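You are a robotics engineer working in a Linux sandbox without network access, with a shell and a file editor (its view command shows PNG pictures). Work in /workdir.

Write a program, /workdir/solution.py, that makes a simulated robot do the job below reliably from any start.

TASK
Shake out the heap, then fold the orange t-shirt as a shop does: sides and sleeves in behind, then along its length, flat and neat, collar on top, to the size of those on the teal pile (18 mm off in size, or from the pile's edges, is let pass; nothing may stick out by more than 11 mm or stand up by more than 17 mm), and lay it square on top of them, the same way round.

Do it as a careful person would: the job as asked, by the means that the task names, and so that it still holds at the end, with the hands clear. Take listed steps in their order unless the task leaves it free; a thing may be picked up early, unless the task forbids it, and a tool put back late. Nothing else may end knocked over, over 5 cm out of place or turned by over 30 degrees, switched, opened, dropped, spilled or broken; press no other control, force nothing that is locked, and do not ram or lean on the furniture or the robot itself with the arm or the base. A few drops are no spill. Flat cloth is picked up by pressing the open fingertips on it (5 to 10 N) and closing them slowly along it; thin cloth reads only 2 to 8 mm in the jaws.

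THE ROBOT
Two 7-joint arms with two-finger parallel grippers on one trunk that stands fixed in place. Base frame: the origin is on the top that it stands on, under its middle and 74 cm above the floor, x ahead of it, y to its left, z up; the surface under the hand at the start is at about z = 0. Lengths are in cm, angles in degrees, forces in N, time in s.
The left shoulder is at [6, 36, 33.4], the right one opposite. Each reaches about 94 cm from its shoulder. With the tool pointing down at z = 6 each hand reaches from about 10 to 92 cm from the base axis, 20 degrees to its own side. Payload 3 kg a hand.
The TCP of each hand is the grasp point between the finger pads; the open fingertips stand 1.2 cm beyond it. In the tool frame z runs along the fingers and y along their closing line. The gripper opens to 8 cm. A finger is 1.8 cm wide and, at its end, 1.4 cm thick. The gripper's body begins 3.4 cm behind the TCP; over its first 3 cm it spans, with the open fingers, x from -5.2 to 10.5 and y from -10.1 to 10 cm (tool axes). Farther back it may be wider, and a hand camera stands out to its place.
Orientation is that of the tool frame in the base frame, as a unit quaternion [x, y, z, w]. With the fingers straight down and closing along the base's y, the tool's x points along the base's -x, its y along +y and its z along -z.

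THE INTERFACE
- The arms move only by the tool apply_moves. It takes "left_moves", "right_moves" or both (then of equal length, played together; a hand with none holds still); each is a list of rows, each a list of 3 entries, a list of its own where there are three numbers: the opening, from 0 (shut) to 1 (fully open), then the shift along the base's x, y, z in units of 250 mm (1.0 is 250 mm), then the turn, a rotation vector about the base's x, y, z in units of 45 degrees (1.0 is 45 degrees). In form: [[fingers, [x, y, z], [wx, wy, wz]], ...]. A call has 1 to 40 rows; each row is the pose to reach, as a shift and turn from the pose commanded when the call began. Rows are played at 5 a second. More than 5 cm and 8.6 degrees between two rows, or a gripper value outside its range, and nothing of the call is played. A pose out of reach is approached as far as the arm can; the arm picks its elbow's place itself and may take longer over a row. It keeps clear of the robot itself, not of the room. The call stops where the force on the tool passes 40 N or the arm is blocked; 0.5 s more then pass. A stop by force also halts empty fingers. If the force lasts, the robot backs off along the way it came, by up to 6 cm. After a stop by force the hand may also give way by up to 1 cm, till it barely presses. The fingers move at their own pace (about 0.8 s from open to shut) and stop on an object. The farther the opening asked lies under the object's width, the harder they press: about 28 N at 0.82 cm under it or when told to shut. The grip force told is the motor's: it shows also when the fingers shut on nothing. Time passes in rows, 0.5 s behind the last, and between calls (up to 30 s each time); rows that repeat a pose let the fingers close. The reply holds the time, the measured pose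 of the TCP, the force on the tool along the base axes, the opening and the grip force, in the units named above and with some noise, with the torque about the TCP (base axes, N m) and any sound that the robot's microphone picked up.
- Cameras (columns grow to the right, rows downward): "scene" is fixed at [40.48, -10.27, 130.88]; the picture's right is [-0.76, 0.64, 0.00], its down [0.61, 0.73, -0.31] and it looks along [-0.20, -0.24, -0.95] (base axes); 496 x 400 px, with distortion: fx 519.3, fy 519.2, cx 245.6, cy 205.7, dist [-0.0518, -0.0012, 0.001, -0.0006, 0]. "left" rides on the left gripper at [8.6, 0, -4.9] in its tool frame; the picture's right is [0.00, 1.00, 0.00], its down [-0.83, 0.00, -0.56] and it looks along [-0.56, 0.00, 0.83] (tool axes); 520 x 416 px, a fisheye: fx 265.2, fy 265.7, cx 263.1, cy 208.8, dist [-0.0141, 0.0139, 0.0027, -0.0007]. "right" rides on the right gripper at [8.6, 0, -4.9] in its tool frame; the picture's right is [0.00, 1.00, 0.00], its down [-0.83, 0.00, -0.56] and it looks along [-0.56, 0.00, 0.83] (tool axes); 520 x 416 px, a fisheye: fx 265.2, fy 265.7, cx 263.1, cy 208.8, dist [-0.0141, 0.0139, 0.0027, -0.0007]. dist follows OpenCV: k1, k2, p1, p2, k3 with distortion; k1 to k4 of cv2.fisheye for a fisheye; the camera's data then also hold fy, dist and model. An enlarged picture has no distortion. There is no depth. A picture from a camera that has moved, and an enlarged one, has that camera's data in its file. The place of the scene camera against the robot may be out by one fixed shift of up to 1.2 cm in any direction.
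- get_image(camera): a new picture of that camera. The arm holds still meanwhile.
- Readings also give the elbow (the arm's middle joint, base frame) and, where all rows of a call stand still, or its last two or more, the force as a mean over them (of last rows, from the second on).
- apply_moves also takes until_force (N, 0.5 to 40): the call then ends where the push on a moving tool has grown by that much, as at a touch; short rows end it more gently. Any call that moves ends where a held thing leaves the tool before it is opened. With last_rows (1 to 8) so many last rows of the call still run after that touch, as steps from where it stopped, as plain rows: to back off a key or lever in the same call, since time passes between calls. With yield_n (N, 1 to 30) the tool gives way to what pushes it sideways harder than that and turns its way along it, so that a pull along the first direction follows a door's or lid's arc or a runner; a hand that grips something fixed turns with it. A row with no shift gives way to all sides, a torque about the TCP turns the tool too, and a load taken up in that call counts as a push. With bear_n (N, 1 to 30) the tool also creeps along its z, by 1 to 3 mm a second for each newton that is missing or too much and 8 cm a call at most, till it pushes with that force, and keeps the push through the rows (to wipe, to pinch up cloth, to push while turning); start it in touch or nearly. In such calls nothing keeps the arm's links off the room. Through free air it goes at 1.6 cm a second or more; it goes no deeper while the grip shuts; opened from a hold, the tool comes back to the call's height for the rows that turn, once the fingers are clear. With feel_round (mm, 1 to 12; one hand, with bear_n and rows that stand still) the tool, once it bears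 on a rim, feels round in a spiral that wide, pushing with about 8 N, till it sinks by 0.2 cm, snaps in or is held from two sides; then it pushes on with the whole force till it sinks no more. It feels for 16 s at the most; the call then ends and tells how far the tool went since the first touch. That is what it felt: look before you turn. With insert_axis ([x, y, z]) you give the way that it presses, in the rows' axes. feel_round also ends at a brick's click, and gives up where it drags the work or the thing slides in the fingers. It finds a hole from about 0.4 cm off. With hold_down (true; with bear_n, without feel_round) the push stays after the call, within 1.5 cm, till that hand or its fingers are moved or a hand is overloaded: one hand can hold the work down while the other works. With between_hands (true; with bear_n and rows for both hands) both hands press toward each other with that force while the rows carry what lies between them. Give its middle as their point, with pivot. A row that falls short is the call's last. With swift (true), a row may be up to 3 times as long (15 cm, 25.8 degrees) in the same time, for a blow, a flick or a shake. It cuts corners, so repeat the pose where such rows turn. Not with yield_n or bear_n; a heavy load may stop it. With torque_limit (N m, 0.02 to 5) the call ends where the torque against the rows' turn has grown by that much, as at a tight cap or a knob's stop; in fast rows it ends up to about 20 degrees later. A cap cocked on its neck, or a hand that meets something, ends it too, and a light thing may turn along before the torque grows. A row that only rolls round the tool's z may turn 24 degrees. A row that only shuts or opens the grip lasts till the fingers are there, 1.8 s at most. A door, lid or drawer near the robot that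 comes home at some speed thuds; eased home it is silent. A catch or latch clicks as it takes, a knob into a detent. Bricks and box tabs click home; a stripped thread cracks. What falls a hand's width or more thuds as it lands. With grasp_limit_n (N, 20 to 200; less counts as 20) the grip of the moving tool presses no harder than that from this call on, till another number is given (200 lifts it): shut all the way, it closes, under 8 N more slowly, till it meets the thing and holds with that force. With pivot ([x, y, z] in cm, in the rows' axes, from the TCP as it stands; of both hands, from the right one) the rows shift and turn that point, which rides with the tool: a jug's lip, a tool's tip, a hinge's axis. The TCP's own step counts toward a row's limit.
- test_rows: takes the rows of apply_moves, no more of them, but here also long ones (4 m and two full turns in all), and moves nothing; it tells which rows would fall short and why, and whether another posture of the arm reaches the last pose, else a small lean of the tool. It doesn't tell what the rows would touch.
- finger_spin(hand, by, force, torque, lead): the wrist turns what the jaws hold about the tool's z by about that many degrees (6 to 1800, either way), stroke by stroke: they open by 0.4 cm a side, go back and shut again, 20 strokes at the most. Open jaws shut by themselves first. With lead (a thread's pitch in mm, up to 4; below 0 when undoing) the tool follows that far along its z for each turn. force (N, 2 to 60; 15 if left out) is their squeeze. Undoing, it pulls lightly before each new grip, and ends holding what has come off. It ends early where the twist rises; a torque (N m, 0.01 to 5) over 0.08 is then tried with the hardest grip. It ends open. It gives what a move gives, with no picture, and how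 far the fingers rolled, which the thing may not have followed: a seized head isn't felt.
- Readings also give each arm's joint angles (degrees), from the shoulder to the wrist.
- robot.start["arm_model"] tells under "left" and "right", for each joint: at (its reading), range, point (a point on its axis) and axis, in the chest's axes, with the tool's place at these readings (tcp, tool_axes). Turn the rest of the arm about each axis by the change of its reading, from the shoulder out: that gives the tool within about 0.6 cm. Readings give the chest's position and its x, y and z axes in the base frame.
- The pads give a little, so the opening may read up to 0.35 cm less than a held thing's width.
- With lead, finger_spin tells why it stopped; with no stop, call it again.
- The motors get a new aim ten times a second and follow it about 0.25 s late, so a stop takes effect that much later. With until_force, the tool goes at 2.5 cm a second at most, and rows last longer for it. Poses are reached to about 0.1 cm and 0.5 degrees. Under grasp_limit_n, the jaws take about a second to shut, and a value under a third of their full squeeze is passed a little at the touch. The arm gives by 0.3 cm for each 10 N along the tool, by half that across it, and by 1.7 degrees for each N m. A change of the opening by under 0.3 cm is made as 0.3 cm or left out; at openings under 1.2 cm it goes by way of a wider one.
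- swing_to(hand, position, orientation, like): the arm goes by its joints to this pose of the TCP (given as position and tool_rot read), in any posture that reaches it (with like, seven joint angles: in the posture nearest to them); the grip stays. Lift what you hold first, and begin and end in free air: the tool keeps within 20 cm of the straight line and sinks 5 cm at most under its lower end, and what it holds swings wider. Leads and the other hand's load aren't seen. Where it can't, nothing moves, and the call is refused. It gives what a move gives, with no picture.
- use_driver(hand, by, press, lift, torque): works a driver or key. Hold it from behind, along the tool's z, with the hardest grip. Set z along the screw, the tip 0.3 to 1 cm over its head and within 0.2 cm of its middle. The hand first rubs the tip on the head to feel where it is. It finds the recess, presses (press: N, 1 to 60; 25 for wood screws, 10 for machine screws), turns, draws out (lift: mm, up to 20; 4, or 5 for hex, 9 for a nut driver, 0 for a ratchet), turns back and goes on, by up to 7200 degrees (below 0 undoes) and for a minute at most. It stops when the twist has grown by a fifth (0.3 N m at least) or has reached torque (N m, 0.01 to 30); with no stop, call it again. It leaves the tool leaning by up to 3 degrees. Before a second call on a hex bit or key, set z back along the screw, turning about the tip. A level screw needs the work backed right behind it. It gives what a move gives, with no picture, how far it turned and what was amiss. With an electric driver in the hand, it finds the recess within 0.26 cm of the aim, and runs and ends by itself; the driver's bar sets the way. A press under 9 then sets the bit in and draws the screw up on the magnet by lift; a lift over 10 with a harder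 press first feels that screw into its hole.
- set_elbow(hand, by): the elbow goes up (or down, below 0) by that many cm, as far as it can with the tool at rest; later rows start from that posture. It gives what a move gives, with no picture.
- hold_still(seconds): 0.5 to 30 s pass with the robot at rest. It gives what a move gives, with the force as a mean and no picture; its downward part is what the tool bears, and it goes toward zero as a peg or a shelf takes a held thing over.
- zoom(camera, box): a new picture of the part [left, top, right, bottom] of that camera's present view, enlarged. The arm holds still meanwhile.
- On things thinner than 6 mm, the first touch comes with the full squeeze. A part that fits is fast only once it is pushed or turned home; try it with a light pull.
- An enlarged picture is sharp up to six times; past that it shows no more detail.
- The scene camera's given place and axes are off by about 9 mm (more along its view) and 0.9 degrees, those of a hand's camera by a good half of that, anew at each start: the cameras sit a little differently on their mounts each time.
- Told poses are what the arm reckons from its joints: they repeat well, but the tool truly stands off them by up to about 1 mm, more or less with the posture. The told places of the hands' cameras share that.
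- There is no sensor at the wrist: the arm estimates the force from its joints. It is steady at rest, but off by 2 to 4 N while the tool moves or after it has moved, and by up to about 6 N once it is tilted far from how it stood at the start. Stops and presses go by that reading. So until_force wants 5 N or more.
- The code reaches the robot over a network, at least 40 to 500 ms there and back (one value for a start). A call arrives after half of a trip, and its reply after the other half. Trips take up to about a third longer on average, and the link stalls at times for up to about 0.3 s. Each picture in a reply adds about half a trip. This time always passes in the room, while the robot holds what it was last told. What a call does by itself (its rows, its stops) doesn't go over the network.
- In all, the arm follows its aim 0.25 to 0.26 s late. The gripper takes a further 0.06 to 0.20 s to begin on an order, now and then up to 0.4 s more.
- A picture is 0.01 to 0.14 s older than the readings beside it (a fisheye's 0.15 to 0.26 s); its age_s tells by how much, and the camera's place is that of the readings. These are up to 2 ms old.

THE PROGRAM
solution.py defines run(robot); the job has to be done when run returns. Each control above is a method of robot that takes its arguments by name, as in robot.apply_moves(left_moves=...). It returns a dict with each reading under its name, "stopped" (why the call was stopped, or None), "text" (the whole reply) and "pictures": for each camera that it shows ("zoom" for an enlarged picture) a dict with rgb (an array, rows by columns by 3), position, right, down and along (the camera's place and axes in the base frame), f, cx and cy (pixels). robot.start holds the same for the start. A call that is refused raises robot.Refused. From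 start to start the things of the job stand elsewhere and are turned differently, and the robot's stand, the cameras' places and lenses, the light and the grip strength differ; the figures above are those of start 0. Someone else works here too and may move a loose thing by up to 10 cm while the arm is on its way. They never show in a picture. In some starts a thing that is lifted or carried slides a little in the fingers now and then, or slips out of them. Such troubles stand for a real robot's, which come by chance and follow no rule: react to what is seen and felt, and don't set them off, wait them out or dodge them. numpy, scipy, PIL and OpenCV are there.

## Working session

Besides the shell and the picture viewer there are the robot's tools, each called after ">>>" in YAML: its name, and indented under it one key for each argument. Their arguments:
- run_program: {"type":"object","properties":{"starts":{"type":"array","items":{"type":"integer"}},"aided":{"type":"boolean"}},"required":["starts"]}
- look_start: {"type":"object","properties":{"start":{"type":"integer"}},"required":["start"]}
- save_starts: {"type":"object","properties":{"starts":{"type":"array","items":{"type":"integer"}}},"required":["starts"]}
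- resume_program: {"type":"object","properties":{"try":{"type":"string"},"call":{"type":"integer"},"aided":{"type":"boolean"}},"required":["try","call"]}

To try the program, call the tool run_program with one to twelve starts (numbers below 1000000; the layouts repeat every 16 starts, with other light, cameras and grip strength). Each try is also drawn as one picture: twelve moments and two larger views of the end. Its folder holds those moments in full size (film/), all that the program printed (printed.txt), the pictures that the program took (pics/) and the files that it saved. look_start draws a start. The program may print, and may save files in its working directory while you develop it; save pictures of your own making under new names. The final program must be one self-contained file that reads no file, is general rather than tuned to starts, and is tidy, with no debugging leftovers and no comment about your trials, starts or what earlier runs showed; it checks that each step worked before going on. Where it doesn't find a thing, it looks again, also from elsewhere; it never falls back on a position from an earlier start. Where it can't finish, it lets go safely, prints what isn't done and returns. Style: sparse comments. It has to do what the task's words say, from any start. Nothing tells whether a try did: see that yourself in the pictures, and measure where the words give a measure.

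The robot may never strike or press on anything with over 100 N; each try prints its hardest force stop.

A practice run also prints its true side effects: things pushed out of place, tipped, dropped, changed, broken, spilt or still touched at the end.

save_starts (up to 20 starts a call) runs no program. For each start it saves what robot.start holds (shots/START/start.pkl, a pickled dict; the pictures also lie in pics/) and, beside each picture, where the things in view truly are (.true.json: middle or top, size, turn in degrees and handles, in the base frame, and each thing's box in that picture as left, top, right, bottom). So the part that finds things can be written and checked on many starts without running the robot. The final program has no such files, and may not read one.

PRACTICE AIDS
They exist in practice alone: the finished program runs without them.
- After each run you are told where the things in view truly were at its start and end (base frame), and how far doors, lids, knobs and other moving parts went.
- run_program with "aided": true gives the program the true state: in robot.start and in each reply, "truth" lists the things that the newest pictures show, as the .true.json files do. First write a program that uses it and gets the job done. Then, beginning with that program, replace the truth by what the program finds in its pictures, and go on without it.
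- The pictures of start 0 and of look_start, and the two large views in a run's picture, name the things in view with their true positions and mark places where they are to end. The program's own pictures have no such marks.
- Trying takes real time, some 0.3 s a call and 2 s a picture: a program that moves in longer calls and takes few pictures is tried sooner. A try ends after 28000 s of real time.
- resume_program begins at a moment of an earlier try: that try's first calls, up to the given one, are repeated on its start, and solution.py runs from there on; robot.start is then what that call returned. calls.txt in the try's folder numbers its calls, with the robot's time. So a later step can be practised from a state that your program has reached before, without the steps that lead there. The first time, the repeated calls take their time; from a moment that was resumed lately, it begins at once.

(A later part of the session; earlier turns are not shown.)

```bash
cd /workdir; sed -n 1,420p dev/job.py
```

```text
class Setback(Exception):
    pass


def wrapped(hand, xy, yaw):
    """The same yaw, counted from the middle of the wrist's range, and how far from that middle it is."""
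    middle = heading(np.asarray(xy)[:2] - SHOULDER[hand][:2]) - 45 * SIDE[hand]
    off = (yaw - middle + 180) % 360 - 180
    return middle + off, abs(off)


def clear_of_bases(pos, rot):
    body = pos + np.array([[0, 7.5, -6], [0, -7.5, -6], [8, 0, -6], [0, 0, -20]]) @ np.swapaxes(rot.as_matrix(), -1, -2)
    return np.all([np.linalg.norm((body - base)[..., :2], axis=-1).min(-1) > 15 for base in SHOULDER.values()], 0)


def pinch_aim(hand, xy, yaw, lean=0, also=(), swivel=20):
    """The (yaw, lean) nearest to the wanted one with which the hand reaches xy, or None; `swivel` degrees of yaw weigh as 6 of lean."""
    change, leans = [a.ravel() for a in np.meshgrid(np.arange(-90, 270, 10.0), np.arange(-16, 31, 2.0))]
    yaws, off = wrapped(hand, xy, yaw + change)
    rot = Rot.from_euler("ZY", np.c_[yaws, leans], degrees=True) * DOWN
    fine = off < 152
    for p in (xy, *also):
        gap = wrist_gap(hand, at(p, 1.6), rot)
        fine &= (gap > WRIST_NEAR + 2) & (gap < WRIST_FAR - 0.5) & clear_of_bases(at(p, 1.6), rot)
    cost = np.abs((change + 90) % 180 - 90) / swivel + np.abs(leans - lean) / 6 + 2.0 * (change > 90)
    if fine.any():
        k = np.argmin(np.where(fine, cost, np.inf))
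        return yaws[k], leans[k]


def snap(view, xy, margin, front):
    """The point nearest to xy that lies `margin` inside the shirt's outline and well on the table."""
    inside = ndimage.distance_transform_edt(~view.table) * RES
    pts = view.xy[view.shirt & (np.abs(inside - margin) < 0.15) & (view.xy[..., 0] < front - 2.8)]
    return pts[np.argmin(np.linalg.norm(pts - xy, axis=1))]


def edge_line(pts, down, sign, skip=(7, 3)):
    """A side edge as a point and a direction; sign picks the side."""
    v, u = pts @ down, pts @ across(down) * sign
    bins = np.arange(v.min() + skip[0], v.max() - skip[1], 1.0)
    far = np.array([u[np.abs(v - b) < 0.5].max() for b in bins])
    slope, offset = stats.siegelslopes(far, bins)
    point = down * bins.mean() + across(down) * sign * (offset + slope * bins.mean() + RES / 2)
    return point, unit(down + across(down) * sign * slope)


def ends(pts, point, down):
    """Where a line through the shirt enters and leaves it."""
    v = ((pts - point) @ down)[np.abs((pts - point) @ across(down)) < 0.6]
    if not len(v):
        raise Setback("the shirt's outline is not as expected")
    return point + down * v.min(), point + down * v.max()


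def peak(pts, near, direction, radius):
    """The farthest point in a direction among those near a place."""
    pts = pts[np.linalg.norm(pts - near, axis=1) < radius]
    if not len(pts):
        raise Setback("the shirt's outline is not as expected")
    return pts[pts @ direction > (pts @ direction).max() - 0.25].mean(0)


class Strip:
    """The shirt with both sides folded in, measured along its middle."""

    def __init__(self, view, down, skip=(6, 3)):
        self.pts = view.xy[view.shirt]
        self.edges = [edge_line(self.pts, down, s, skip) for s in (1, -1)]
        self.down = unit(self.edges[0][1] + self.edges[1][1])
        self.side = across(self.down)
        v = self.pts @ self.down
        self.top, self.bottom = v.min(), v.max()
        self.neck = np.percentile(v, 0.3) - 0.3

    def edge(self, k, v):
        point, along = self.edges[k]
        return point + along * (v - point @ self.down) / (along @ self.down)

    def middle(self, v):
        return (self.edge(0, v) + self.edge(1, v)) / 2

    def width(self, v):
        return (self.edge(0, v) - self.edge(1, v)) @ self.side

    def end(self, v, u, k):
        return ends(self.pts, self.middle(v) + u * self.side, self.down)[k]


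LOOK = ([44, 33, 48], (0, 22), 1)
PARK = {"left": ([42, 52, 45], (-45, 0), 1), "right": ([38, -38, 38], (45, 0), 1)}
POSTURE = {"left": [4, -17, 0, 113, 1, 106, 4], "right": [-4, -44, 0, 151, 0, 73, -49]}
FACING = {"left": -90, "right": 90}
LEFTWARD = np.array([0, 1.0])


class Job:
    def __init__(self, robot):
        self.robot, self.arms, self.wood, self.pinched = robot, Arms(robot), {}, {}
        self.mount = {h: np.zeros(3) for h in HANDS}
        self.truth = None

    def go(self, **ways):
        if not self.arms.go(**ways):
            raise Setback(self.arms.last["stopped"] or "a place was out of reach")

    def picture(self, hand):
        reply = self.robot.get_image(camera=hand)
        self.truth = truth(reply) or self.truth
        pic = self.placed(hand, reply["pictures"][hand])
        if hand not in self.wood:
            self.wood[hand] = wood_hue(pic)
        return pic

    def placed(self, hand, pic):
        return dict(pic, position=pic["position"] + self.arms.rot[hand].apply(self.mount[hand]))

    def zoom(self, pic, xy, half, z=0.5):
        uv = project(pic, np.array([[xy[0] + a, xy[1] + b, z] for a in (-half, half) for b in (-half, half)]))
        h, w = pic["rgb"].shape[:2]
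        lo, hi = np.maximum(uv.min(0), 0), np.minimum(uv.max(0), [w - 1, h - 1])
        return self.placed("left", self.robot.zoom(camera="left", box=[int(v) for v in (*lo, *hi)])["pictures"]["zoom"])

    def calibrate(self):
        """Find each hand camera's true place from where it shows the fingers."""
        todo = list(HANDS)
        for shift in (0, 9, -9):
            self.go(**{h: [([38, {"left": 33, "right": -66}[h] + shift, 24], (0, 40), 0.6), (), ()] for h in todo})
            for h in list(todo):
                reply = self.robot.get_image(camera=h)
                error = mount_error(reply["pictures"][h], np.array(self.arms.last[h + "_position"]), self.arms.rot[h], self.arms.last[h + "_opening"])
                log("mount", h, None if error is None else error * 10)
                if error is not None:
                    self.mount[h] = error
                    todo.remove(h)
            if not todo:
                return

    def view(self, *hands, z=0.4):
        self.shots = [(self.picture(h), self.wood[h]) for h in hands]
        return View(self.shots, z)

    def look(self, z=0.4):
        arms = self.arms
        near = {h: [([36, arms.pos[h][1], max(arms.pos[h][2], 26)],)] for h in HANDS if arms.pos[h][0] < 32}
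        if near:
            arms.go(**near)
        arms.go(left=[LOOK, ()], right=[PARK["right"], ()])
        for h, pose in (("left", LOOK), ("right", PARK["right"])):
            if np.abs(np.array(arms.last[h + "_joint angles"]) - POSTURE[h]).max() > 28:
                log("posture", h, arms.last[h + "_joint angles"])
                arms.swing(h, *pose[:2], POSTURE[h])
        view = self.view("left", z=z)
        if not view.shirt.any() or view.xy[view.shirt][:, 1].min() < self.pile_left - 5:
            view = self.look_wide()
        return view

    def look_wide(self):
        self.go(left=[LOOK, ()], right=[([36, -45, 35], (0, 20), 1), ()])
        return self.view("left", "right")

    def holds(self, hand):
        return self.arms.grip[hand] == 0 and self.arms.last[hand + "_opening"] > 0.12

    def take(self, opening=0.5, top=0.4, above=12, force=7, **spots):
        """Pinch the cloth at each hand's (xy, aim)."""
        arms = self.arms
        if any(aim is None for _, aim in spots.values()):
            raise Setback("the cloth lies out of reach")
        for attempt in range(3):
            self.go(**{h: [(at(xy, top + above), aim, opening), (at(xy, top + 4),), (at(xy, top + 1.7),)] for h, (xy, aim) in spots.items()})
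            arms.pinch(list(spots), force)
            say(arms.last, "pinch %.2f %d" % (opening, force))
            self.pinched.update({h: (xy, across(toward(aim[0])) * opening * 4) for h, (xy, aim) in spots.items()})
            spots = {h: s for h, s in spots.items() if not self.holds(h)}
            if not spots:
                return
            opening, above = min(1, opening + 0.15), 4
            self.go(**{h: [(arms.pos[h] + [0, 0, 3],), (None, None, opening)] for h in spots})
        raise Setback("the cloth would not come between the fingers")

    def lift(self, *hands, by=5):
        arms = self.arms
        self.go(**{h: [(arms.pos[h] + [0, 0, by],), ()] for h in hands})
        arms.sync(hands)
        say(arms.last, "lifted")
        if not all(self.holds(h) for h in hands):
            raise Setback("the cloth slipped from the fingers")

    def span(self):
        """The length of cloth left between the two pinches."""
        (a, gather_a), (b, gather_b) = self.pinched["left"], self.pinched["right"]
        return np.linalg.norm(a - b) - abs(gather_a @ unit(a - b)) - abs(gather_b @ unit(a - b))

    def tighten(self, most):
        """Move the left hand outward until the resting right hand feels the cloth pull; gives the span that just keeps it taut."""
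        arms = self.arms
        rest, pulls = arms.last["right_force"][1], []
        for _ in range(int(most / 2)):
            if not arms.play({"left": [(arms.pos["left"] + [0, 2, 0], arms.rot["left"], 0)] * 4}):
                raise Setback("the cloth slipped from the fingers")
            pull = arms.last["right_force"][1] - rest
            pulls.append(pull)
            if pull > 1.5:
                break
        span = np.linalg.norm(arms.pos["left"] - arms.pos["right"])
        log("taut", span, np.array(pulls))
        return span - max(pull - V["pull"], 0) / 1.6

    def release(self, *hands, opening=0.35, away=(0, 0, 11)):
        arms = self.arms
        arms.play({h: [(arms.pos[h], arms.rot[h], opening)] for h in hands})
        self.go(**{h: [(arms.pos[h] + [0, 0, 3], None, opening), (arms.pos[h] + [0, 0, 3] + away,)] for h in hands})

    def put_down(self):
        """Lay down whatever the hands still hold and take them clear."""
        arms = self.arms
        arms.sync()
        say(arms.last, "put down", True)
        held = [h for h in HANDS if self.holds(h) and arms.pos[h][2] > 9]
        free = [h for h in HANDS if h not in held]
        if free:
            arms.play({h: [(arms.pos[h] + [0, 0, 1], arms.rot[h], max(0.5, arms.grip[h]))] for h in free})
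            arms.go(**{h: [(at(arms.pos[h], max(arms.pos[h][2], 22)),)] for h in free})
            arms.go(**{h: [PARK[h]] for h in free})
        if held:
            y = {"right": max(self.pile_left + 11, 20), "left": 52 if len(held) > 1 else 40}
            arms.go(**{h: [(at(arms.pos[h], 55),), ([46, y[h], 55], (FACING[h], 0)), ([46, y[h], 25],), ([29, y[h], 4],)] for h in held})
            self.release(*held)

    def shake(self, *hands, depth=9):
        arms = self.arms
        if not arms.play({h: [(arms.pos[h] - [0, 0, depth * s], arms.rot[h], 0) for s in (1, 0, 1, 0, 0)] for h in hands}, swift=True):
            raise Setback("the shake was cut short")

    def survey(self):
        self.calibrate()
        view = self.look_wide()
        self.front = np.percentile([view.xy[column, j, 0].max() for j, column in enumerate(view.table.T) if column.any()], 50)
        self.pile_outline()
        log("front", self.front, "pile left", self.pile_left)
        return view

    def hang_length(self, watcher):
        pic, pos = self.picture(watcher), self.arms.pos[OTHER[watcher]]
        side = at(across(unit((pos - pic["position"])[:2])), 0)
        S, Z = np.meshgrid(np.arange(-25, 25, RES), np.arange(0, pos[2], RES))
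        P = at(pos, 0) + S[..., None] * side + Z[..., None] * np.array([0, 0, 1])
        seen = biggest(ndimage.binary_opening(sample(pic, orange(pic, self.wood[watcher]), P) > 0.15, iterations=2))
        if not seen.any():
            raise Setback("nothing hangs from the hand")
        return pos[2] - Z[seen].min()

    def grip_at(self, hand, xy, yaw, lean=0):
        """A hand's (xy, aim) if it can pinch there well clear of the pile, else None."""
        aim = pinch_aim(hand, xy, yaw, lean)
        if aim and np.linalg.norm(self.pile - xy, axis=1).min() > 6.5:
            return xy, aim

    def sharp_corner(self, view):
        """The most pointed corner of the outline that a hand can pinch upright."""
        cover = ndimage.gaussian_filter(view.shirt.astype(float), 1.5 / RES)
        rim = view.shirt & ndimage.binary_dilation(view.table, iterations=3) & (view.xy[..., 0] < self.front - 2)
        rim &= ~ndimage.binary_erosion(view.shirt)
        pts, found = view.xy[view.shirt], []
        for tip, blunt in sorted(zip(view.xy[rim], cover[rim]), key=lambda c: c[1])[:400:4]:
            d = unit(tip - pts[np.linalg.norm(pts - tip, axis=1) < 4].mean(0))
            hand = "right" if tip[1] < 27 else "left"
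            grip = self.grip_at(hand, tip - 1.5 * d, heading(d), 10)
            if grip:
                awkward = abs(grip[1][1] - 10) + abs((grip[1][0] - heading(d) + 180) % 360 - 180) / 10
                found.append((blunt + 0.003 * awkward + 0.1 * (hand == "left"), hand, grip))
        if not found:
            raise Setback("no corner of the shirt is in reach")
        return min(found, key=lambda f: f[0])[1:]

    def known_grip(self, view, lie, hand, point, margin, turn=-90):
        """A grip on a point of the cut, if that lies bare and in reach."""
        xy = snap(view, lie.place(point), margin, self.front)
        if np.linalg.norm(xy - lie.place(point)) < 3.5:
            return self.grip_at(hand, xy, heading(lie.place(point + np.array([0, 0.1])) - lie.place(point)) + turn)

    def next_move(self, view, lie):
        """Choose how to take up a shirt whose lie is known: by one side, across from corner to corner, or by one corner."""
        shoulder, cuff, corner = np.array([14, 5.8]), np.array([25.5, 12.2]), np.array([16, 46.8])
        for top, opposite in ((shoulder, 1), (shoulder, -1), (cuff, -1)):
            for s in (-1, 1):
                a, b = top * [s, 1], corner * [s * opposite, 1]
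                if not (lie.bare(a) and abs(lie.depth(lie.unfolded(a))) > 4 and (lie.bare(b) or opposite == 1 and abs(lie.depth(lie.unfolded(b))) < 5)):
                    continue
                right, left = self.known_grip(view, lie, "right", a, 1.9), self.known_grip(view, lie, "left", b, 1.4, 170)
                if right and left and left[0][1] > right[0][1] + 12:
                    log("two hands", a, b, right, left)
                    return (self.lay_open, right, left) if opposite == 1 else (self.lay_across, right, left)
        for hand, point in (("right", shoulder), ("left", corner)):
            for s in (1, -1):
                grip = lie.bare(point * [s, 1]) and self.known_grip(view, lie, hand, point * [s, 1], 1.6)
                if grip:
                    return self.spread, hand, grip

    def spread(self, hand, grip):
        """Shake the shirt from one hand, pinch its lowest tip with the other and lay it down between the two."""
        other, s, (xy, aim) = OTHER[hand], SIDE[hand], grip
        log("spread from", hand, xy, aim)
        self.go(**{other: [PARK[other]], hand: [(at(xy, 22), aim)]})
        self.take(**{hand: (xy, aim)})
        self.lift(hand)
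        self.go(**{hand: [(at([max(xy[0], 38), xy[1]], 62), (FACING[hand] / 2, 0))]})
        self.go(**{hand: [([38, 25 + 5 * s, 66], (FACING[hand], 0))], other: [([40, 25 - 41 * s, 42], (FACING[other], -38), 1)]})
        self.shake(hand)
        self.robot.hold_still(seconds=0.8)
        length = self.hang_length(other)
        log("length", length)
        self.go(**{hand: [([38, 25 - 11 * s, length + 3],), ([38, 25 + 19 * s, max(length - 24, 12)],)]})
        self.go(**{other: [([38, 25 - 15 * s, 22], (FACING[other], 0), 0.6), ()]})
        view = self.view(other)
        pts = view.xy[view.shirt]
        score = pts @ [-0.35, -s]
        tip = pts[score > score.max() - 0.7].mean(0)
        xy = tip + 1.8 * unit(pts[np.linalg.norm(pts - tip, axis=1) < 5].mean(0) - tip)
        log("tail", tip, xy)
        self.take(0.55, **{other: (xy, pinch_aim(other, xy, FACING[other]))})
        self.lay_diagonal(np.clip(length - 10, 32, 44), 20)

    def lay_across(self, right, left):
        self.take(right=right, left=left)
        self.lift(*HANDS)
        self.lay_diagonal(self.span() - 1, 14)

    def lay_diagonal(self, span, doubt):
        self.go(**{h: [([40, 27 + span * SIDE[h] / 2, 38], (FACING[h], 0))] for h in HANDS})
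        self.lay_inward({h: (FACING[h], 0) for h in HANDS}, span, doubt, max(self.pile_left + 1.5, 11), 16.5, 22, 7)
        self.release(*HANDS, opening=0.5)

    def lay_inward(self, aims, span, doubt, y, x_right, x_left, shake):
        """Hang the shirt taut between both hands, shake it and draw it in over the table's edge."""
        def ways(*places):
            return {h: [([x + skew * SIDE[h] / 2, y + np.sqrt(span**2 - skew**2) * (h == "left"), z], aims[h]) for x, z, skew in places] for h in HANDS}

        log("span", span)
        self.go(**ways((44, 38, 0), *[(49, 45, 0)] * 4))
        span = self.tighten(doubt)
        self.go(**ways((49, 45, 0)))
        self.shake(*HANDS, depth=shake)
        say(self.arms.last, "shaken")
        x_left = max(x_left, SHOULDER["left"][0] + np.sqrt(max(0, 25**2 - (y + span - SHOULDER["left"][1]) ** 2)))
        x, skew, out = (x_right + x_left) / 2, x_left - x_right, self.front + 7
        self.go(step=3.5, **ways((out, 45, 0), (out, V["drag"], 0), (out, V["drag"], 0), (x + 5, 6, skew), (x, 3, skew)))
        say(self.arms.last, "laid", True)

    def collar_y(self):
        return max(self.pile_left + 5, 13.5)

    def lay_open(self, right, left):
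        """Hold the shirt by one side and lay it out flat, collar to the right."""
        self.take(right=right, left=left)
        self.lift(*HANDS)
        turn = 90 - heading(left[0] - right[0])
        aims = {"right": (np.clip(right[1][0] + turn, -20, 110), 0), "left": (np.clip(left[1][0] + 30, -90, 100), 0)}
        self.lay_inward(aims, self.span() - 1, 12, self.collar_y() + 6, 19.5, 17.5, 11)
        self.release(*HANDS)

    def far_half(self, view):
        """The lie of the shirt, judged by the part that was drawn in last."""
        within = (view.xy[..., 0] > 26) & (view.xy[..., 0] < self.front - 0.3)
        lie = fit_lie(view, False, within, [[x, view.xy[view.shirt][:, 1].mean(), a, 1, 0] for x in (25, 29, 33, 37) for a in (80, 90)])
        log("far half", lie.q, "miss", lie.miss)
        return lie

    def face_up(self, lie):
        score = neckline(self.zoom(self.shots[0][0], lie.place([0, 3]), 10), lie.place([0, 0]), lie.down, 0.5)
        log("FACE", score, "true", self.truth and self.truth["own_corners"][3][0] > self.truth["own_corners"][2][0])
        return score > 0.65

    def far_corner(self, view, lie):
        return peak(view.xy[view.shirt], lie.place(HEM * [-1, 1]), lie.down - lie.side, 7)

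    def flip(self, view, lie):
        """Lift the shirt by the far fold line and lay it face down with that side folded in."""
        pts = view.xy[view.shirt]
        corner = self.far_corner(view, lie)
        a, b = lie.place([-HALF_TOP - 0.7, 2.5]), corner + (HEM[0] - HALF_HEM - 0.8) * lie.side
        log("corner", corner, lie.cut(corner))
        down = unit(b - a)
        top, hem = ends(pts, a, down)
        top = top + 2.0 * down
        if V["hem"] == "corner":
            hem, yaw = snap(view, corner, 1.3, self.front), heading(-down)
        else:
            hem, yaw = hem - V["hem_in"] * down, heading(-down) + V["hem"]
        aims = {"right": pinch_aim("right", top, heading(down)), "left": pinch_aim("left", hem, yaw)}
        log("flip grips", top, hem, aims)
        self.take(right=(top, aims["right"]), left=(hem, aims["left"]))
        self.lift(*HANDS)
        aims = {h: (aims[h][0] + 83 - heading(down), 0) for h in HANDS}
        flap = (b - hem) @ lie.side if V["hem"] == "corner" else 0
        self.lay_inward(aims, self.span() - 1, 8, self.collar_y() + 3.5, 16.5, 21.5 - max(flap - 1.5, 0), 5)
        if flap:
            p = self.arms.pos["left"]
            self.go(step=2, left=[(p + [flap - 0.5, 0, flap - 1],), (p + [2 * flap - 1.5, -0.5, 0.2],)])
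        self.release(*HANDS)

    def half_folded(self, view):
        y = view.xy[view.shirt][:, 1].mean()
        lie = fit_lie(view, True, view.xy[..., 0] < self.front - 0.3, [[x, y, a, 1, 0, -7, 18 - x] for x in (26, 29, 32) for a in (76, 83, 90)])
        log("half folded", lie.q, "miss", lie.miss, "fold at", lie.depth(lie.unfolded([[0, 2], [0, 47]])))
        return lie

    def open_out(self, view):
        """Work the shirt until it lies flat and face down, collar to the right, with the near side folded in."""
        done = None
        for attempt in range(9):
            if self.arms.last["time_s"] > V["limit"]:
                break
            move = None
            if done == self.flip:
                lie = self.half_folded(view)
```

```bash
cd /workdir; sed -n 420,700p dev/job.py; cat dev/main.py dev/dbg.py dev/res.py dev/dry.py dev/build.sh
```

```text
                lie = self.half_folded(view)
                if lie.miss < 0.07:
                    return view, lie
            if done in (self.flip, self.lay_open):
                lie = self.far_half(view)
                if lie.miss < 0.085 and done == self.lay_open and self.face_up(lie):
                    move = self.flip, view, lie
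                elif lie.miss < 0.17:
                    grips = self.known_grip(view, lie, "right", np.array([-14, 5.8]), 1.9), self.grip_at("left", snap(view, self.far_corner(view, lie), 1.3, self.front), -90)
                    move = all(grips) and (self.lay_open, *grips)
            if not move and view.shirt.sum() * RES**2 > 550:
                lie = fit_lie(view, True)
                log("lie", lie.q, "miss", lie.miss)
                move = lie.miss < 0.125 and self.next_move(view, lie)
            done, *how = move or (self.spread, *self.sharp_corner(view))
            log("MOVE", done.__name__, self.arms.last["time_s"])
            try:
                done(*how)
            except Setback as e:
                log("setback", e)
                self.put_down()
                done = None
            view = self.look()
        raise Setback("the shirt would not lie flat")

    def fold_outer(self, view, lie):
        out = lie.fold[0]
        down = across(out)
        pts = view.xy[view.shirt]
        if V["tip"]:
            outward = unit(out - 0.23 * down)
            sleeve = peak(pts, lie.place(SLEEVE * [-1, 1]), outward, 6) - 1.8 * outward
            sleeve, yaw = sleeve - outward * max(0, sleeve[0] - self.front + 1.8), heading(-outward)
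        else:
            line = lie.place([[-u, 4.5 + 0.62 * (u - 16)] for u in np.arange(23, 18, -0.5)])
            sleeve, yaw = ends(pts, line[np.argmax(line[:, 0] < self.front - 3.6)], down)[0] + 2.5 * down, heading(down)
        hem = snap(view, self.far_corner(view, lie), 1.4, self.front)
        log("sleeve", sleeve, lie.cut(sleeve), lie.depth(sleeve), "hem", hem, lie.cut(hem), lie.depth(hem))
        self.take(0.5, right=(sleeve, pinch_aim("right", sleeve, yaw)), left=(hem, pinch_aim("left", hem, heading(-down))))

        def way(xy, width):
            flap = lie.depth(xy) - width
            fold, r = xy - flap * out, flap - V["gather"]
            height = max(0.8 * r, 4.5)
            while np.linalg.norm(fold - r * out - SHOULDER["left"][:2]) < 21:
                r -= 0.2
            return [(at(fold + 0.5 * flap * out, 1.6 + 0.62 * height),), (at(fold, 1.6 + height),),
                    (at(fold - 0.6 * r * out, 2 + 0.55 * height),), (at(fold - r * out, 3.2),)]

        self.go(step=2.5, right=way(sleeve, 2 * HALF_TOP), left=way(hem, 2 * HALF_HEM))
        say(self.arms.last, "outer")
        self.picture("left"), self.picture("right")
        self.release(*HANDS, away=[2, -3, 6])
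        return self.look(0.9)

    def stereo(self, xy, half, z):
        """Two close pictures from a little apart."""
        pics = []
        for shift in (0, 8):
            self.go(left=[(self.arms.pos["left"] + [0, shift, 0],), (), ()])
            pics.append(self.zoom(self.picture("left"), xy, half, z))
        return pics

    def pile_outline(self):
        view = View(self.shots, 3.6)
        pts = view.xy[view.pile].astype(np.float32)
        self.pile, self.pile_left = pts[::7], pts[:, 1].max()
        return cv2.minAreaRect(pts)

    def find_pile(self):
        """The pile's middle, and the direction from its collar to its fold."""
        centre, size, angle = self.pile_outline()
        along = toward(angle + 90 * (size[1] > size[0]))
        close = self.zoom(self.shots[0][0], centre, 16, 4)
        scores = [neckline(close, centre - 11.5 * d, d, 4) for d in (along, -along)]
        along *= np.sign(scores[0] - scores[1])
        log("pile", np.array(centre), np.array(size), heading(along) + 90, np.array(scores) * 10)
        return np.array(centre), along

    def take_edges(self, spots, opening, rolls, lean=0):
        """Hold an edge down with one finger and push it up with the other, which skims the table; a spot is (edge, inward, yaw)."""
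        arms = self.arms

        def pose(h, width, roll):
            edge, inward, yaw = spots[h]
            s = np.sign(across(toward(yaw)) @ inward)
            rot = tool(yaw, lean, s * roll)
            pad, heel = rot.apply([0, s * width / 2, TIP]), rot.apply([[x, -s * (width / 2 + 1.4), TIP] for x in (-0.9, 0.9)])
            return at(edge + inward * (opening - 0.3) - pad[:2], -heel[:, 2].min() - 0.05), (yaw, lean, s * roll)

        first = {h: pose(h, opening, rolls[0]) for h in spots}
        self.go(**{h: [(p + [0, 0, 3], aim, opening / 8), (p + [0, 0, 1],), (p,), ()] for h, (p, aim) in first.items()})
        say(arms.last, "down")
        steps = list(zip(np.linspace(opening, 2, 5), np.linspace(*rolls, 5)))[1:]
        rows = {h: [(pose(h, w, r)[0], tool(*pose(h, w, r)[1]), w / 8) for w, r in steps] for h in spots}
        for h in spots:
            rows[h] += [(rows[h][-1][0] + at(0.3 * spots[h][1], 0.05), rows[h][-1][1], 0)] * 3
            arms.aim[h] = np.array(pose(h, *steps[-1])[1])
        if not arms.play(rows):
            arms.play({h: [(arms.pos[h], arms.rot[h], 0)] * 2 for h in spots})
        say(arms.last, "edge")

    def take_shoulders(self, s):
        """Gives the hands' middle, half their span, and how far down the shirt they hold it."""
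        arms = self.arms
        v = s.top + 3
        u = s.width(v) / 2 - V["inset_u"]
        inner = u
        while np.linalg.norm(s.middle(v) + inner * s.side - SHOULDER["left"][:2]) < 20.5:
            inner -= 0.2
        edges = {"right": s.end(v, inner, 0), "left": s.end(v, -u, 0)}
        yaw = heading(-s.side)
        yaws = {"left": yaw - 180, "right": yaw}
        arms.swing("left", [50, 33, 18], (-180, -12), [-81, 20, 84, 138, -23, 55, -159])
        arms.swing("right", [30, 8, 20], (0, -12), [12, 15, 51, 128, -35, 42, 87])
        self.go(left=[(at(edges["left"] + [4, 2], 13), (yaw - 180, -12), 0.5)], right=[(at(edges["right"] - [0, 3], 12), (yaw, -12), 0.5)])
        bite = dict.fromkeys(HANDS, V["shoulder_open"] - 0.3)
        if V["shoulder_open"] < 5.5:
            self.take_edges({h: (edges[h], s.down, yaws[h]) for h in HANDS}, V["shoulder_open"], V["shoulder_rolls"], -12)
            self.go(**{h: [(arms.pos[h] + [0, 0, 2.5],), ()] for h in HANDS})
            say(arms.last, "up")
        missed = [h for h in HANDS if not self.holds(h)]
        if missed:
            self.take(0.7, 0.7, 4, 10, **{h: (edges[h] + 3 * s.down, (yaws[h], -12)) for h in missed})
            self.lift(*missed, by=2.5)
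            bite.update(dict.fromkeys(missed, 5.8))
        self.picture("left"), self.picture("right")
        held = {h: edges[h] + bite[h] * s.down for h in HANDS}
        log("shoulders", edges, u, inner, bite)
        return {h: np.array([(held[h] - s.middle(v)) @ s.side, held[h] @ s.down - s.neck]) for h in HANDS}

    def hem_half(self, down):
        """The middle of the hem and the direction of the part that lies on the table, each side seen by its own hand."""
        views = {h: self.view(h, z=0.5) for h in HANDS}
        for _ in range(2):
            edges, hem = [], []
            for h, view in views.items():
                pts = view.xy[view.shirt]
                pts = pts[pts @ down > (pts @ down).max() - 14]
                edges.append(edge_line(pts, down, -SIDE[h], (0.5, 3)))
                hem.append(ends(pts, edges[-1][0] + 2.5 * SIDE[h] * across(down), edges[-1][1])[1] @ down)
            corners = [p + d * (np.mean(hem) - p @ down) / (d @ down) for p, d in edges]
            down = unit(edges[0][1] + edges[1][1])
        log("hem", np.array(corners), np.array(hem), [round(heading(e[1]), 1) for e in edges], np.linalg.norm(corners[0] - corners[1]))
        return np.mean(corners, 0), down

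    def fold_length(self, view):
        """Draw the shoulders toward the pile, then lay them over onto the hem."""
        s = Strip(view, LEFTWARD)
        log("strip", s.width(s.top + 4), s.width(s.bottom - 2), "length", s.bottom - s.top, "heading", heading(s.down), "ends", s.middle(s.top), s.middle(s.bottom))
        if V["stereo"]:
            self.stereo(s.middle(s.top + 24), 26, 1)
        held = self.take_shoulders(s)
        depth = np.mean([v for _, v in held.values()])
        log("held", held)

        def ways(*poses):
            """A pose is where the middle of the line between the neck points would lie, the height, and the way that the shirt runs."""
            return {h: [(at(xy + u * across(down) + sense * (v - depth) * down, z), (heading(down) - 180 - 90 * SIDE[h], -12))
                        for xy, z, down, sense in poses] for h, (u, v) in held.items()}

        y = max(self.pile_left + 23, 28)
        down = toward(97)
        hem = np.array([35.3, y])
        start = s.middle(s.neck + depth)
        self.go(step=2.5, **ways((start + [4, 0], 13, s.down, 1), ([41.5, max(y - 12, start[1])], 25, toward(105), 1), (hem - down * (50 - depth - 10.5), 22, down, 1),
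                                 (hem - down * (50 - depth - 10.5), 22, down, 0), *[(hem - down * 22, 20, down, 0)] * 3))
        hem, down = self.hem_half(down)
        end = hem + (V["over"] - depth) * down
        self.go(step=2, **ways((end - 17 * down, 18, down, 0), *[(end - 8 * down, 11, down, -1)] * 3))
        hem, down = self.hem_half(down)
        end = hem + (V["over"] - depth) * down
        self.go(step=2, **ways((end - 1.5 * down, 4.6, down, -1), (end, 3.4, down, -1)))
        say(self.arms.last, "folded", True)
        arms = self.arms
        self.go(**{h: [(None, None, 0.35)] for h in HANDS})
        self.go(left=[(arms.pos["left"] + [0, 0, 5],), (arms.pos["left"] + [5, 0, 12],)], right=[(arms.pos["right"] + [0, 0, 5],), (arms.pos["right"] + [1, -14, 12],)])
        self.go(left=[([50, 36, 30], (-130, 0))], right=[([36, -20, 30], (30, 0))])
        return down

    def side_edge(self, hand, point, down):
        """Where the folded shirt's side lies beneath a hand that hovers over it."""
        view = self.view(hand, z=0.7)
        outward = -SIDE[hand] * across(down)
        pts = view.xy[view.shirt & ndimage.binary_dilation(view.table, iterations=2)] - point
        v, u = pts @ down, pts @ outward
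        near = [(b, u[k].max()) for b in np.arange(-5, 3.1, 0.5) if (k := (np.abs(v - b) < 0.25) & (np.abs(u) < 2.5)).any()]
        if len(near) < 5:
            raise Setback("the folded shirt is not where it was")
        slope, offset = stats.siegelslopes(*np.array(near).T[::-1])
        log("side", hand, offset, slope, len(near))
        return point + outward * (offset + RES / 2)

    def sides(self, half, *poses):
        """Ways for hands that hold the sides; a pose is (middle, height, heading from right to left hand, share of the lean for laying)."""
        lean, roll = {"left": 10, "right": -13}, {"left": V["roll_left"], "right": V["roll_right"]}

        def way(h, xy, z, yaw, share):
            r = 20 + (roll[h] - 20) * share
            return at(xy + SIDE[h] * (half + TIP * np.sin(np.radians(r))) * toward(yaw), z), (yaw - 90 * SIDE[h], lean[h] * share, -r)
        return {h: [way(h, *pose) for pose in poses] for h in HANDS}

    def take_sides(self, s):
        """Pinch both halves of the folded shirt at its two sides; gives the middle between the fingertips, half their span and its heading."""
        arms = self.arms
        v = s.fold + V["hang"]
        yaw = heading(-s.side)
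        edge = {"right": s.edge(0, v), "left": s.edge(1, v)}
        self.go(left=[(at(edge["left"] + [6, 6], 26), (yaw - 90, 0, -10), 0.5)], right=[([34, -4, 28], (yaw + 90, 0, -10), 0.5)])
        for h in ("right", "left"):
            inward, aim = SIDE[h] * s.side, (yaw - 90 * SIDE[h], 0, -12)
            for opening in V["side_open"]:
                self.go(**{h: [(at(edge[h] - inward, 11), aim, 0.5)] * int(arms.pos[h][2] > 11) + [(at(edge[h], 7), aim, 0.5), (), ()]})
                edge[h] = self.side_edge(h, edge[h], s.down)
                self.take_edges({h: (edge[h], inward, aim[0])}, opening, (12 * 3.8 / opening, 18))
                self.go(**{h: [(arms.pos[h] + [0, 0, 2], (aim[0], 0, -28 if h == "right" else -20)), ()]})
                say(arms.last, "up")
                self.picture(h)
                if arms.last[h + "_opening"] > V["both"]:
                    break
                self.go(step=1.5, **{h: [(arms.pos[h] - at(1.2 * inward, 1.3),), (None, None, 0.4), (arms.pos[h] + at(-2 * inward, 1),)]})
            else:
                raise Setback("the fingers would not take both halves")
        tips = {h: (arms.pos[h] + arms.rot[h].apply([0, 0, TIP]))[:2] for h in HANDS}
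        return (edge["left"] + edge["right"]) / 2, np.linalg.norm(tips["left"] - tips["right"]) / 2 + V["spread"], yaw

    def stack(self, down):
        """Carry the folded shirt by its sides and lay it on the pile, fold first."""
        arms = self.arms
        pile = self.pile.mean(0)
        arms.swing("left", [42, pile[1] + 12, 46], (0, 22), [-35, -17, 0, 113, 1, 106, 4])
        self.go(left=[(None, None, 1), ()])
        view = self.view("left", z=1.4)
        centre, along = self.find_pile()
        s = Strip(view, down, (2.5, 6))
        s.fold = np.median([s.end(s.top + 3, u, 0) @ s.down for u in np.linspace(-9, 9, 7)])
        log("bundle", s.width(s.top + 2), s.width(s.top + 17), s.bottom - s.fold, heading(s.down), s.middle(s.fold))
        if V["stereo"]:
            self.stereo(s.middle(s.top + 12), 16, 1)
        start, half, first = self.take_sides(s)
        last, top, hang = heading(along) + 90, 4.1, V["hang"]
        clear, over, end = start - 14 * s.down, centre + along * (12.1 + V["land"]), centre + along * (12.1 - hang + V["fold_loss"])
        carry = [(start, 5, first, 0), (start - 2 * s.down, 10, first, 0), (start - 9 * s.down, 19, first, 0), (clear, 26, first, 0)]
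        carry += [(clear + (over - clear) * t, 26, first + (last - first) * t, 0.4 * t) for t in (0.25, 0.5, 0.75, 1, 1, 1)]
        self.go(step=2.5, turn=6, near=16, **self.sides(half, *carry))
        say(arms.last, "over", True)
        if arms.last["right_elbow"][2] < 57:
            arms.last = self.robot.set_elbow(hand="right", by=25)
            say(arms.last, "elbow", True)
        self.picture("left"), self.picture("right")
        if not all(self.holds(h) for h in HANDS):
            raise Setback("the shirt slipped from the fingers")
        self.go(step=1.8, near=16, **self.sides(half, (over, top + hang + 1.5, last, 0.5), (end + along * 4.5, top + 8.5, last, 0.9), (end + along * 0.5, top + 5, last, 1), (end, top + V["drop"], last, 1)))
        say(arms.last, "stacked", True)
        self.picture("left")
        side = at(across(along), 0)
        arms.go(step=1, near=16, **{h: [(arms.pos[h] + SIDE[h] * side * 0.6, None, 0.35), (arms.pos[h] + SIDE[h] * side * 1.5 + [0, 0, 1],), (arms.pos[h] + SIDE[h] * side * 1.5 + [0, 0, 3],)] for h in HANDS})
        self.go(near=16, **{h: [(arms.pos[h] + [9, 2 * SIDE[h], 12],)] for h in HANDS})
        self.go(left=[([45, 10, 35], (-10, 10))], right=[([40, -45, 35], (110, 0))])
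        self.go(left=[(at(centre + [8, -4], 40), (0, 25), 1), ()], right=[([34, -56, 40], (60, 0)), ()])
        self.stereo(centre, 17, 5)


HALF_TOP, HALF_HEM = 10.5, 10.3
V = dict(pull=2.0, hem=90, hem_in=1.0, tip=1, gather=3.0, drop=2.8, drag=14, inset_u=2.6, shoulder_open=3.8, shoulder_rolls=(4.5, 5.5), over=5.0,
         roll_left=34, roll_right=6, hang=16.3, side_open=(3.9, 4.6, 5.2), both=0.5, spread=0.0, land=0.0, fold_loss=1.0, stereo=1, limit=230)


def variants(k):
    pass


def run(robot):
    k = layout(robot)
    variants(k)
    log("layout", k, "V", V)
    job = Job(robot)
    try:
        view = job.fold_outer(*job.open_out(job.survey()))
        job.stack(job.fold_length(view))
    except Setback as e:
        print("setback", e)
        log("SETBACK", e)
        for h in HANDS:
            job.picture(h)
    except Exception:
        import traceback
        print("CRASH")
        log(traceback.format_exc())

import pickle, time
T0 = time.time()
LOG = open("log.txt", "w")
def log(*a):
    print(*[np.round(x, 1).tolist() if isinstance(x, np.ndarray) else round(float(x), 2) if isinstance(x, (float, np.floating)) else x for x in a], file=LOG, flush=True)
def say(r, tag="", loud=False):
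    extra = [l for l in r["text"].split("\n") if not l.startswith(("left_", "right_", "time_s", "chest", "left joints", "right joints"))]
    log(tag, "real %.0f sim %.1f" % (time.time() - T0, r["time_s"]), "L", np.array(r["left_position"]), r["left_opening"], np.array(r["left_force"]), "R", np.array(r["right_position"]), r["right_opening"], np.array(r["right_force"]), (r["stopped"] or "")[:70])
    if tag == "SHORT": log("    text", " | ".join(l for l in extra if "reach" in l or "stop" in l)[:400])
    if loud: log("    joints", r["left_joint angles"], r["right_joint angles"])
def truth(r, show=True):
    for t in r.get("truth", []) if not isinstance(r.get("truth"), dict) else r["truth"].get("things", []):
        if "orange" in t["name"]:
            c = np.array(t["own_corners"] + [t["neck"]])
            if show: log("   truth", c, "open", t["lies_open"], "top", t["top_z"])
            return t
PILE_AT = [(32.2,-9.6),(32.4,-6.4),(28.8,-6.2),(33.7,-15.7),(31.5,-8.3),(32,-5.3),(32.5,-4.5),(33.7,-8.3),(29.1,-6.9),(27.8,-6.1),(29.6,-9.3),(30.3,-5.4),(31,-14.9),(32.9,-14.5),(35.1,-14.7),(32.2,-14.9)]
def layout(robot):
    T = robot.start.get("truth", [])
    T = T.get("things", []) if isinstance(T, dict) else T
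    c = max([t["centre"] for t in T if "teal" in t["name"]] or [[0, 0, 0]], key=lambda c: c[2])
    return int(np.argmin(np.linalg.norm(np.array(PILE_AT) - c[:2], axis=1)))


def run(robot):
    job = Job(robot)
    job.front = 52.3
    try:
        job.pile_left = 0
        job.look(0.9)
        job.calibrate()
        view = job.look(0.9)
        job.pile_outline()
        log("pile left", job.pile_left, V)
        job.stack(job.fold_length(view))
    except Setback as e:
        print("setback", e)
        log("SETBACK", e)
        for h in HANDS:
            job.picture(h)
    except Exception:
        import traceback
        print("CRASH")
        log(traceback.format_exc())


def pretend(job):
    import types
    xy = plane(BOX, RES)[..., :2]
    def lie(q): return Lie(q).outside(xy.reshape(-1, 2)).reshape(xy.shape[:2]) < 0
    def rect(x0, x1, y0, y1): return (xy[..., 0] > x0) & (xy[..., 0] < x1) & (xy[..., 1] > y0) & (xy[..., 1] < y1)
    L = Lie([25, 33, 130, 1, 0]); a, b = L.unfolded([[27.3, 11.5], [-16.6, 47.4]]); n = across(unit(b - a)); n *= np.sign(n @ (L.origin - a))
    def stage(k):
        y = getattr(job, "pile_left", 0) + 4.5; yh = max(y + 18, 28)
        return dict(survey=lambda: rect(28, 40, -75, -65), spread=lambda: rect(33, 43, 18, 33), diag=lambda: lie([25, 33, 130, 1, 0, heading(n), (a - L.q[:2]) @ n]), lay_open=lambda: lie([31.5, 36, 88, 1, 0]),
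                    flip=lambda: lie([27.6, 36.5, 83, 1, 0, -7, -10.7]), fold_outer=lambda: lie([27.6, 36.5, 83, 1, 0, -7, -10.7]) & (Lie([27.6, 36.5, 83, 1, 0, -7, -10.7]).depth(xy) < 21),
                    shift_strip=lambda: rect(27.5, 48.5, y, y + 47), fold_length=lambda: rect(27.5, 48.5, yh - 20, yh + 4))[k]()
    cur = ["survey"]
    def wrap(name):
        f = getattr(job, name)
        def g(*a, **k):
            cur[0] = name; r = f(*a, **k)
            if name == "spread": cur[0] = "diag"
            return r
        g.__name__ = name
        setattr(job, name, g)
    for k in ("spread", "lay_open", "flip", "fold_outer", "fold_length"): wrap(k)
    real = job.view
    def view(*h, z=0.4):
        if cur[0] == "survey" or z > 1.2:
            v = real(*h, z=z); job.kept = getattr(job, "kept", v); job.shots0 = getattr(job, "shots0", job.shots)
        else:
            v = types.SimpleNamespace(xy=xy, pile=job.kept.pile)
        top = (xy[..., 0] < 52.3) & (xy[..., 1] < 71) & (xy[..., 1] > -88)
        v.shirt = stage(cur[0]) & top; v.table = top & ~v.shirt & ~v.pile
        return v
    job.stereo = lambda *a: None
    job.hem_half = lambda down: (np.array([37.3, max(job.pile_left + 22.5, 28) + 0.0]), down)
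    job.side_edge = lambda h, p, d: p
    V["both"] = -1
    job.view = view; job.hang_length = lambda w: 53; job.face_up = lambda l: True
    job.holds = lambda h: job.arms.grip[h] == 0
    def pinch(hands, force): job.arms.play({h: [(job.arms.pos[h], job.arms.rot[h], 0)] for h in hands})
    job.arms.pinch = pinch
    t = job.tighten
    job.tighten = lambda most: t(most * 0.45)


def variants(k):
    pass


def run(robot):
    k = layout(robot)
    variants(k)
    log("layout", k, "V", V)
    job = Job(robot)
    pretend(job)
    try:
        view = job.fold_outer(*job.open_out(job.survey()))
        job.stack(job.fold_length(view))
    except Setback as e:
        print("setback", e)
        log("SETBACK", e)
        for h in HANDS:
            job.picture(h)
    except Exception:
        import traceback
        print("CRASH")
        log(traceback.format_exc())
#!/bin/bash
cd /workdir/dev; cat base.py shape.py dbg.py job.py ${1:-main.py} > ../solution.py; python -m pyflakes ../solution.py 2>/dev/null; python -m py_compile ../solution.py
```

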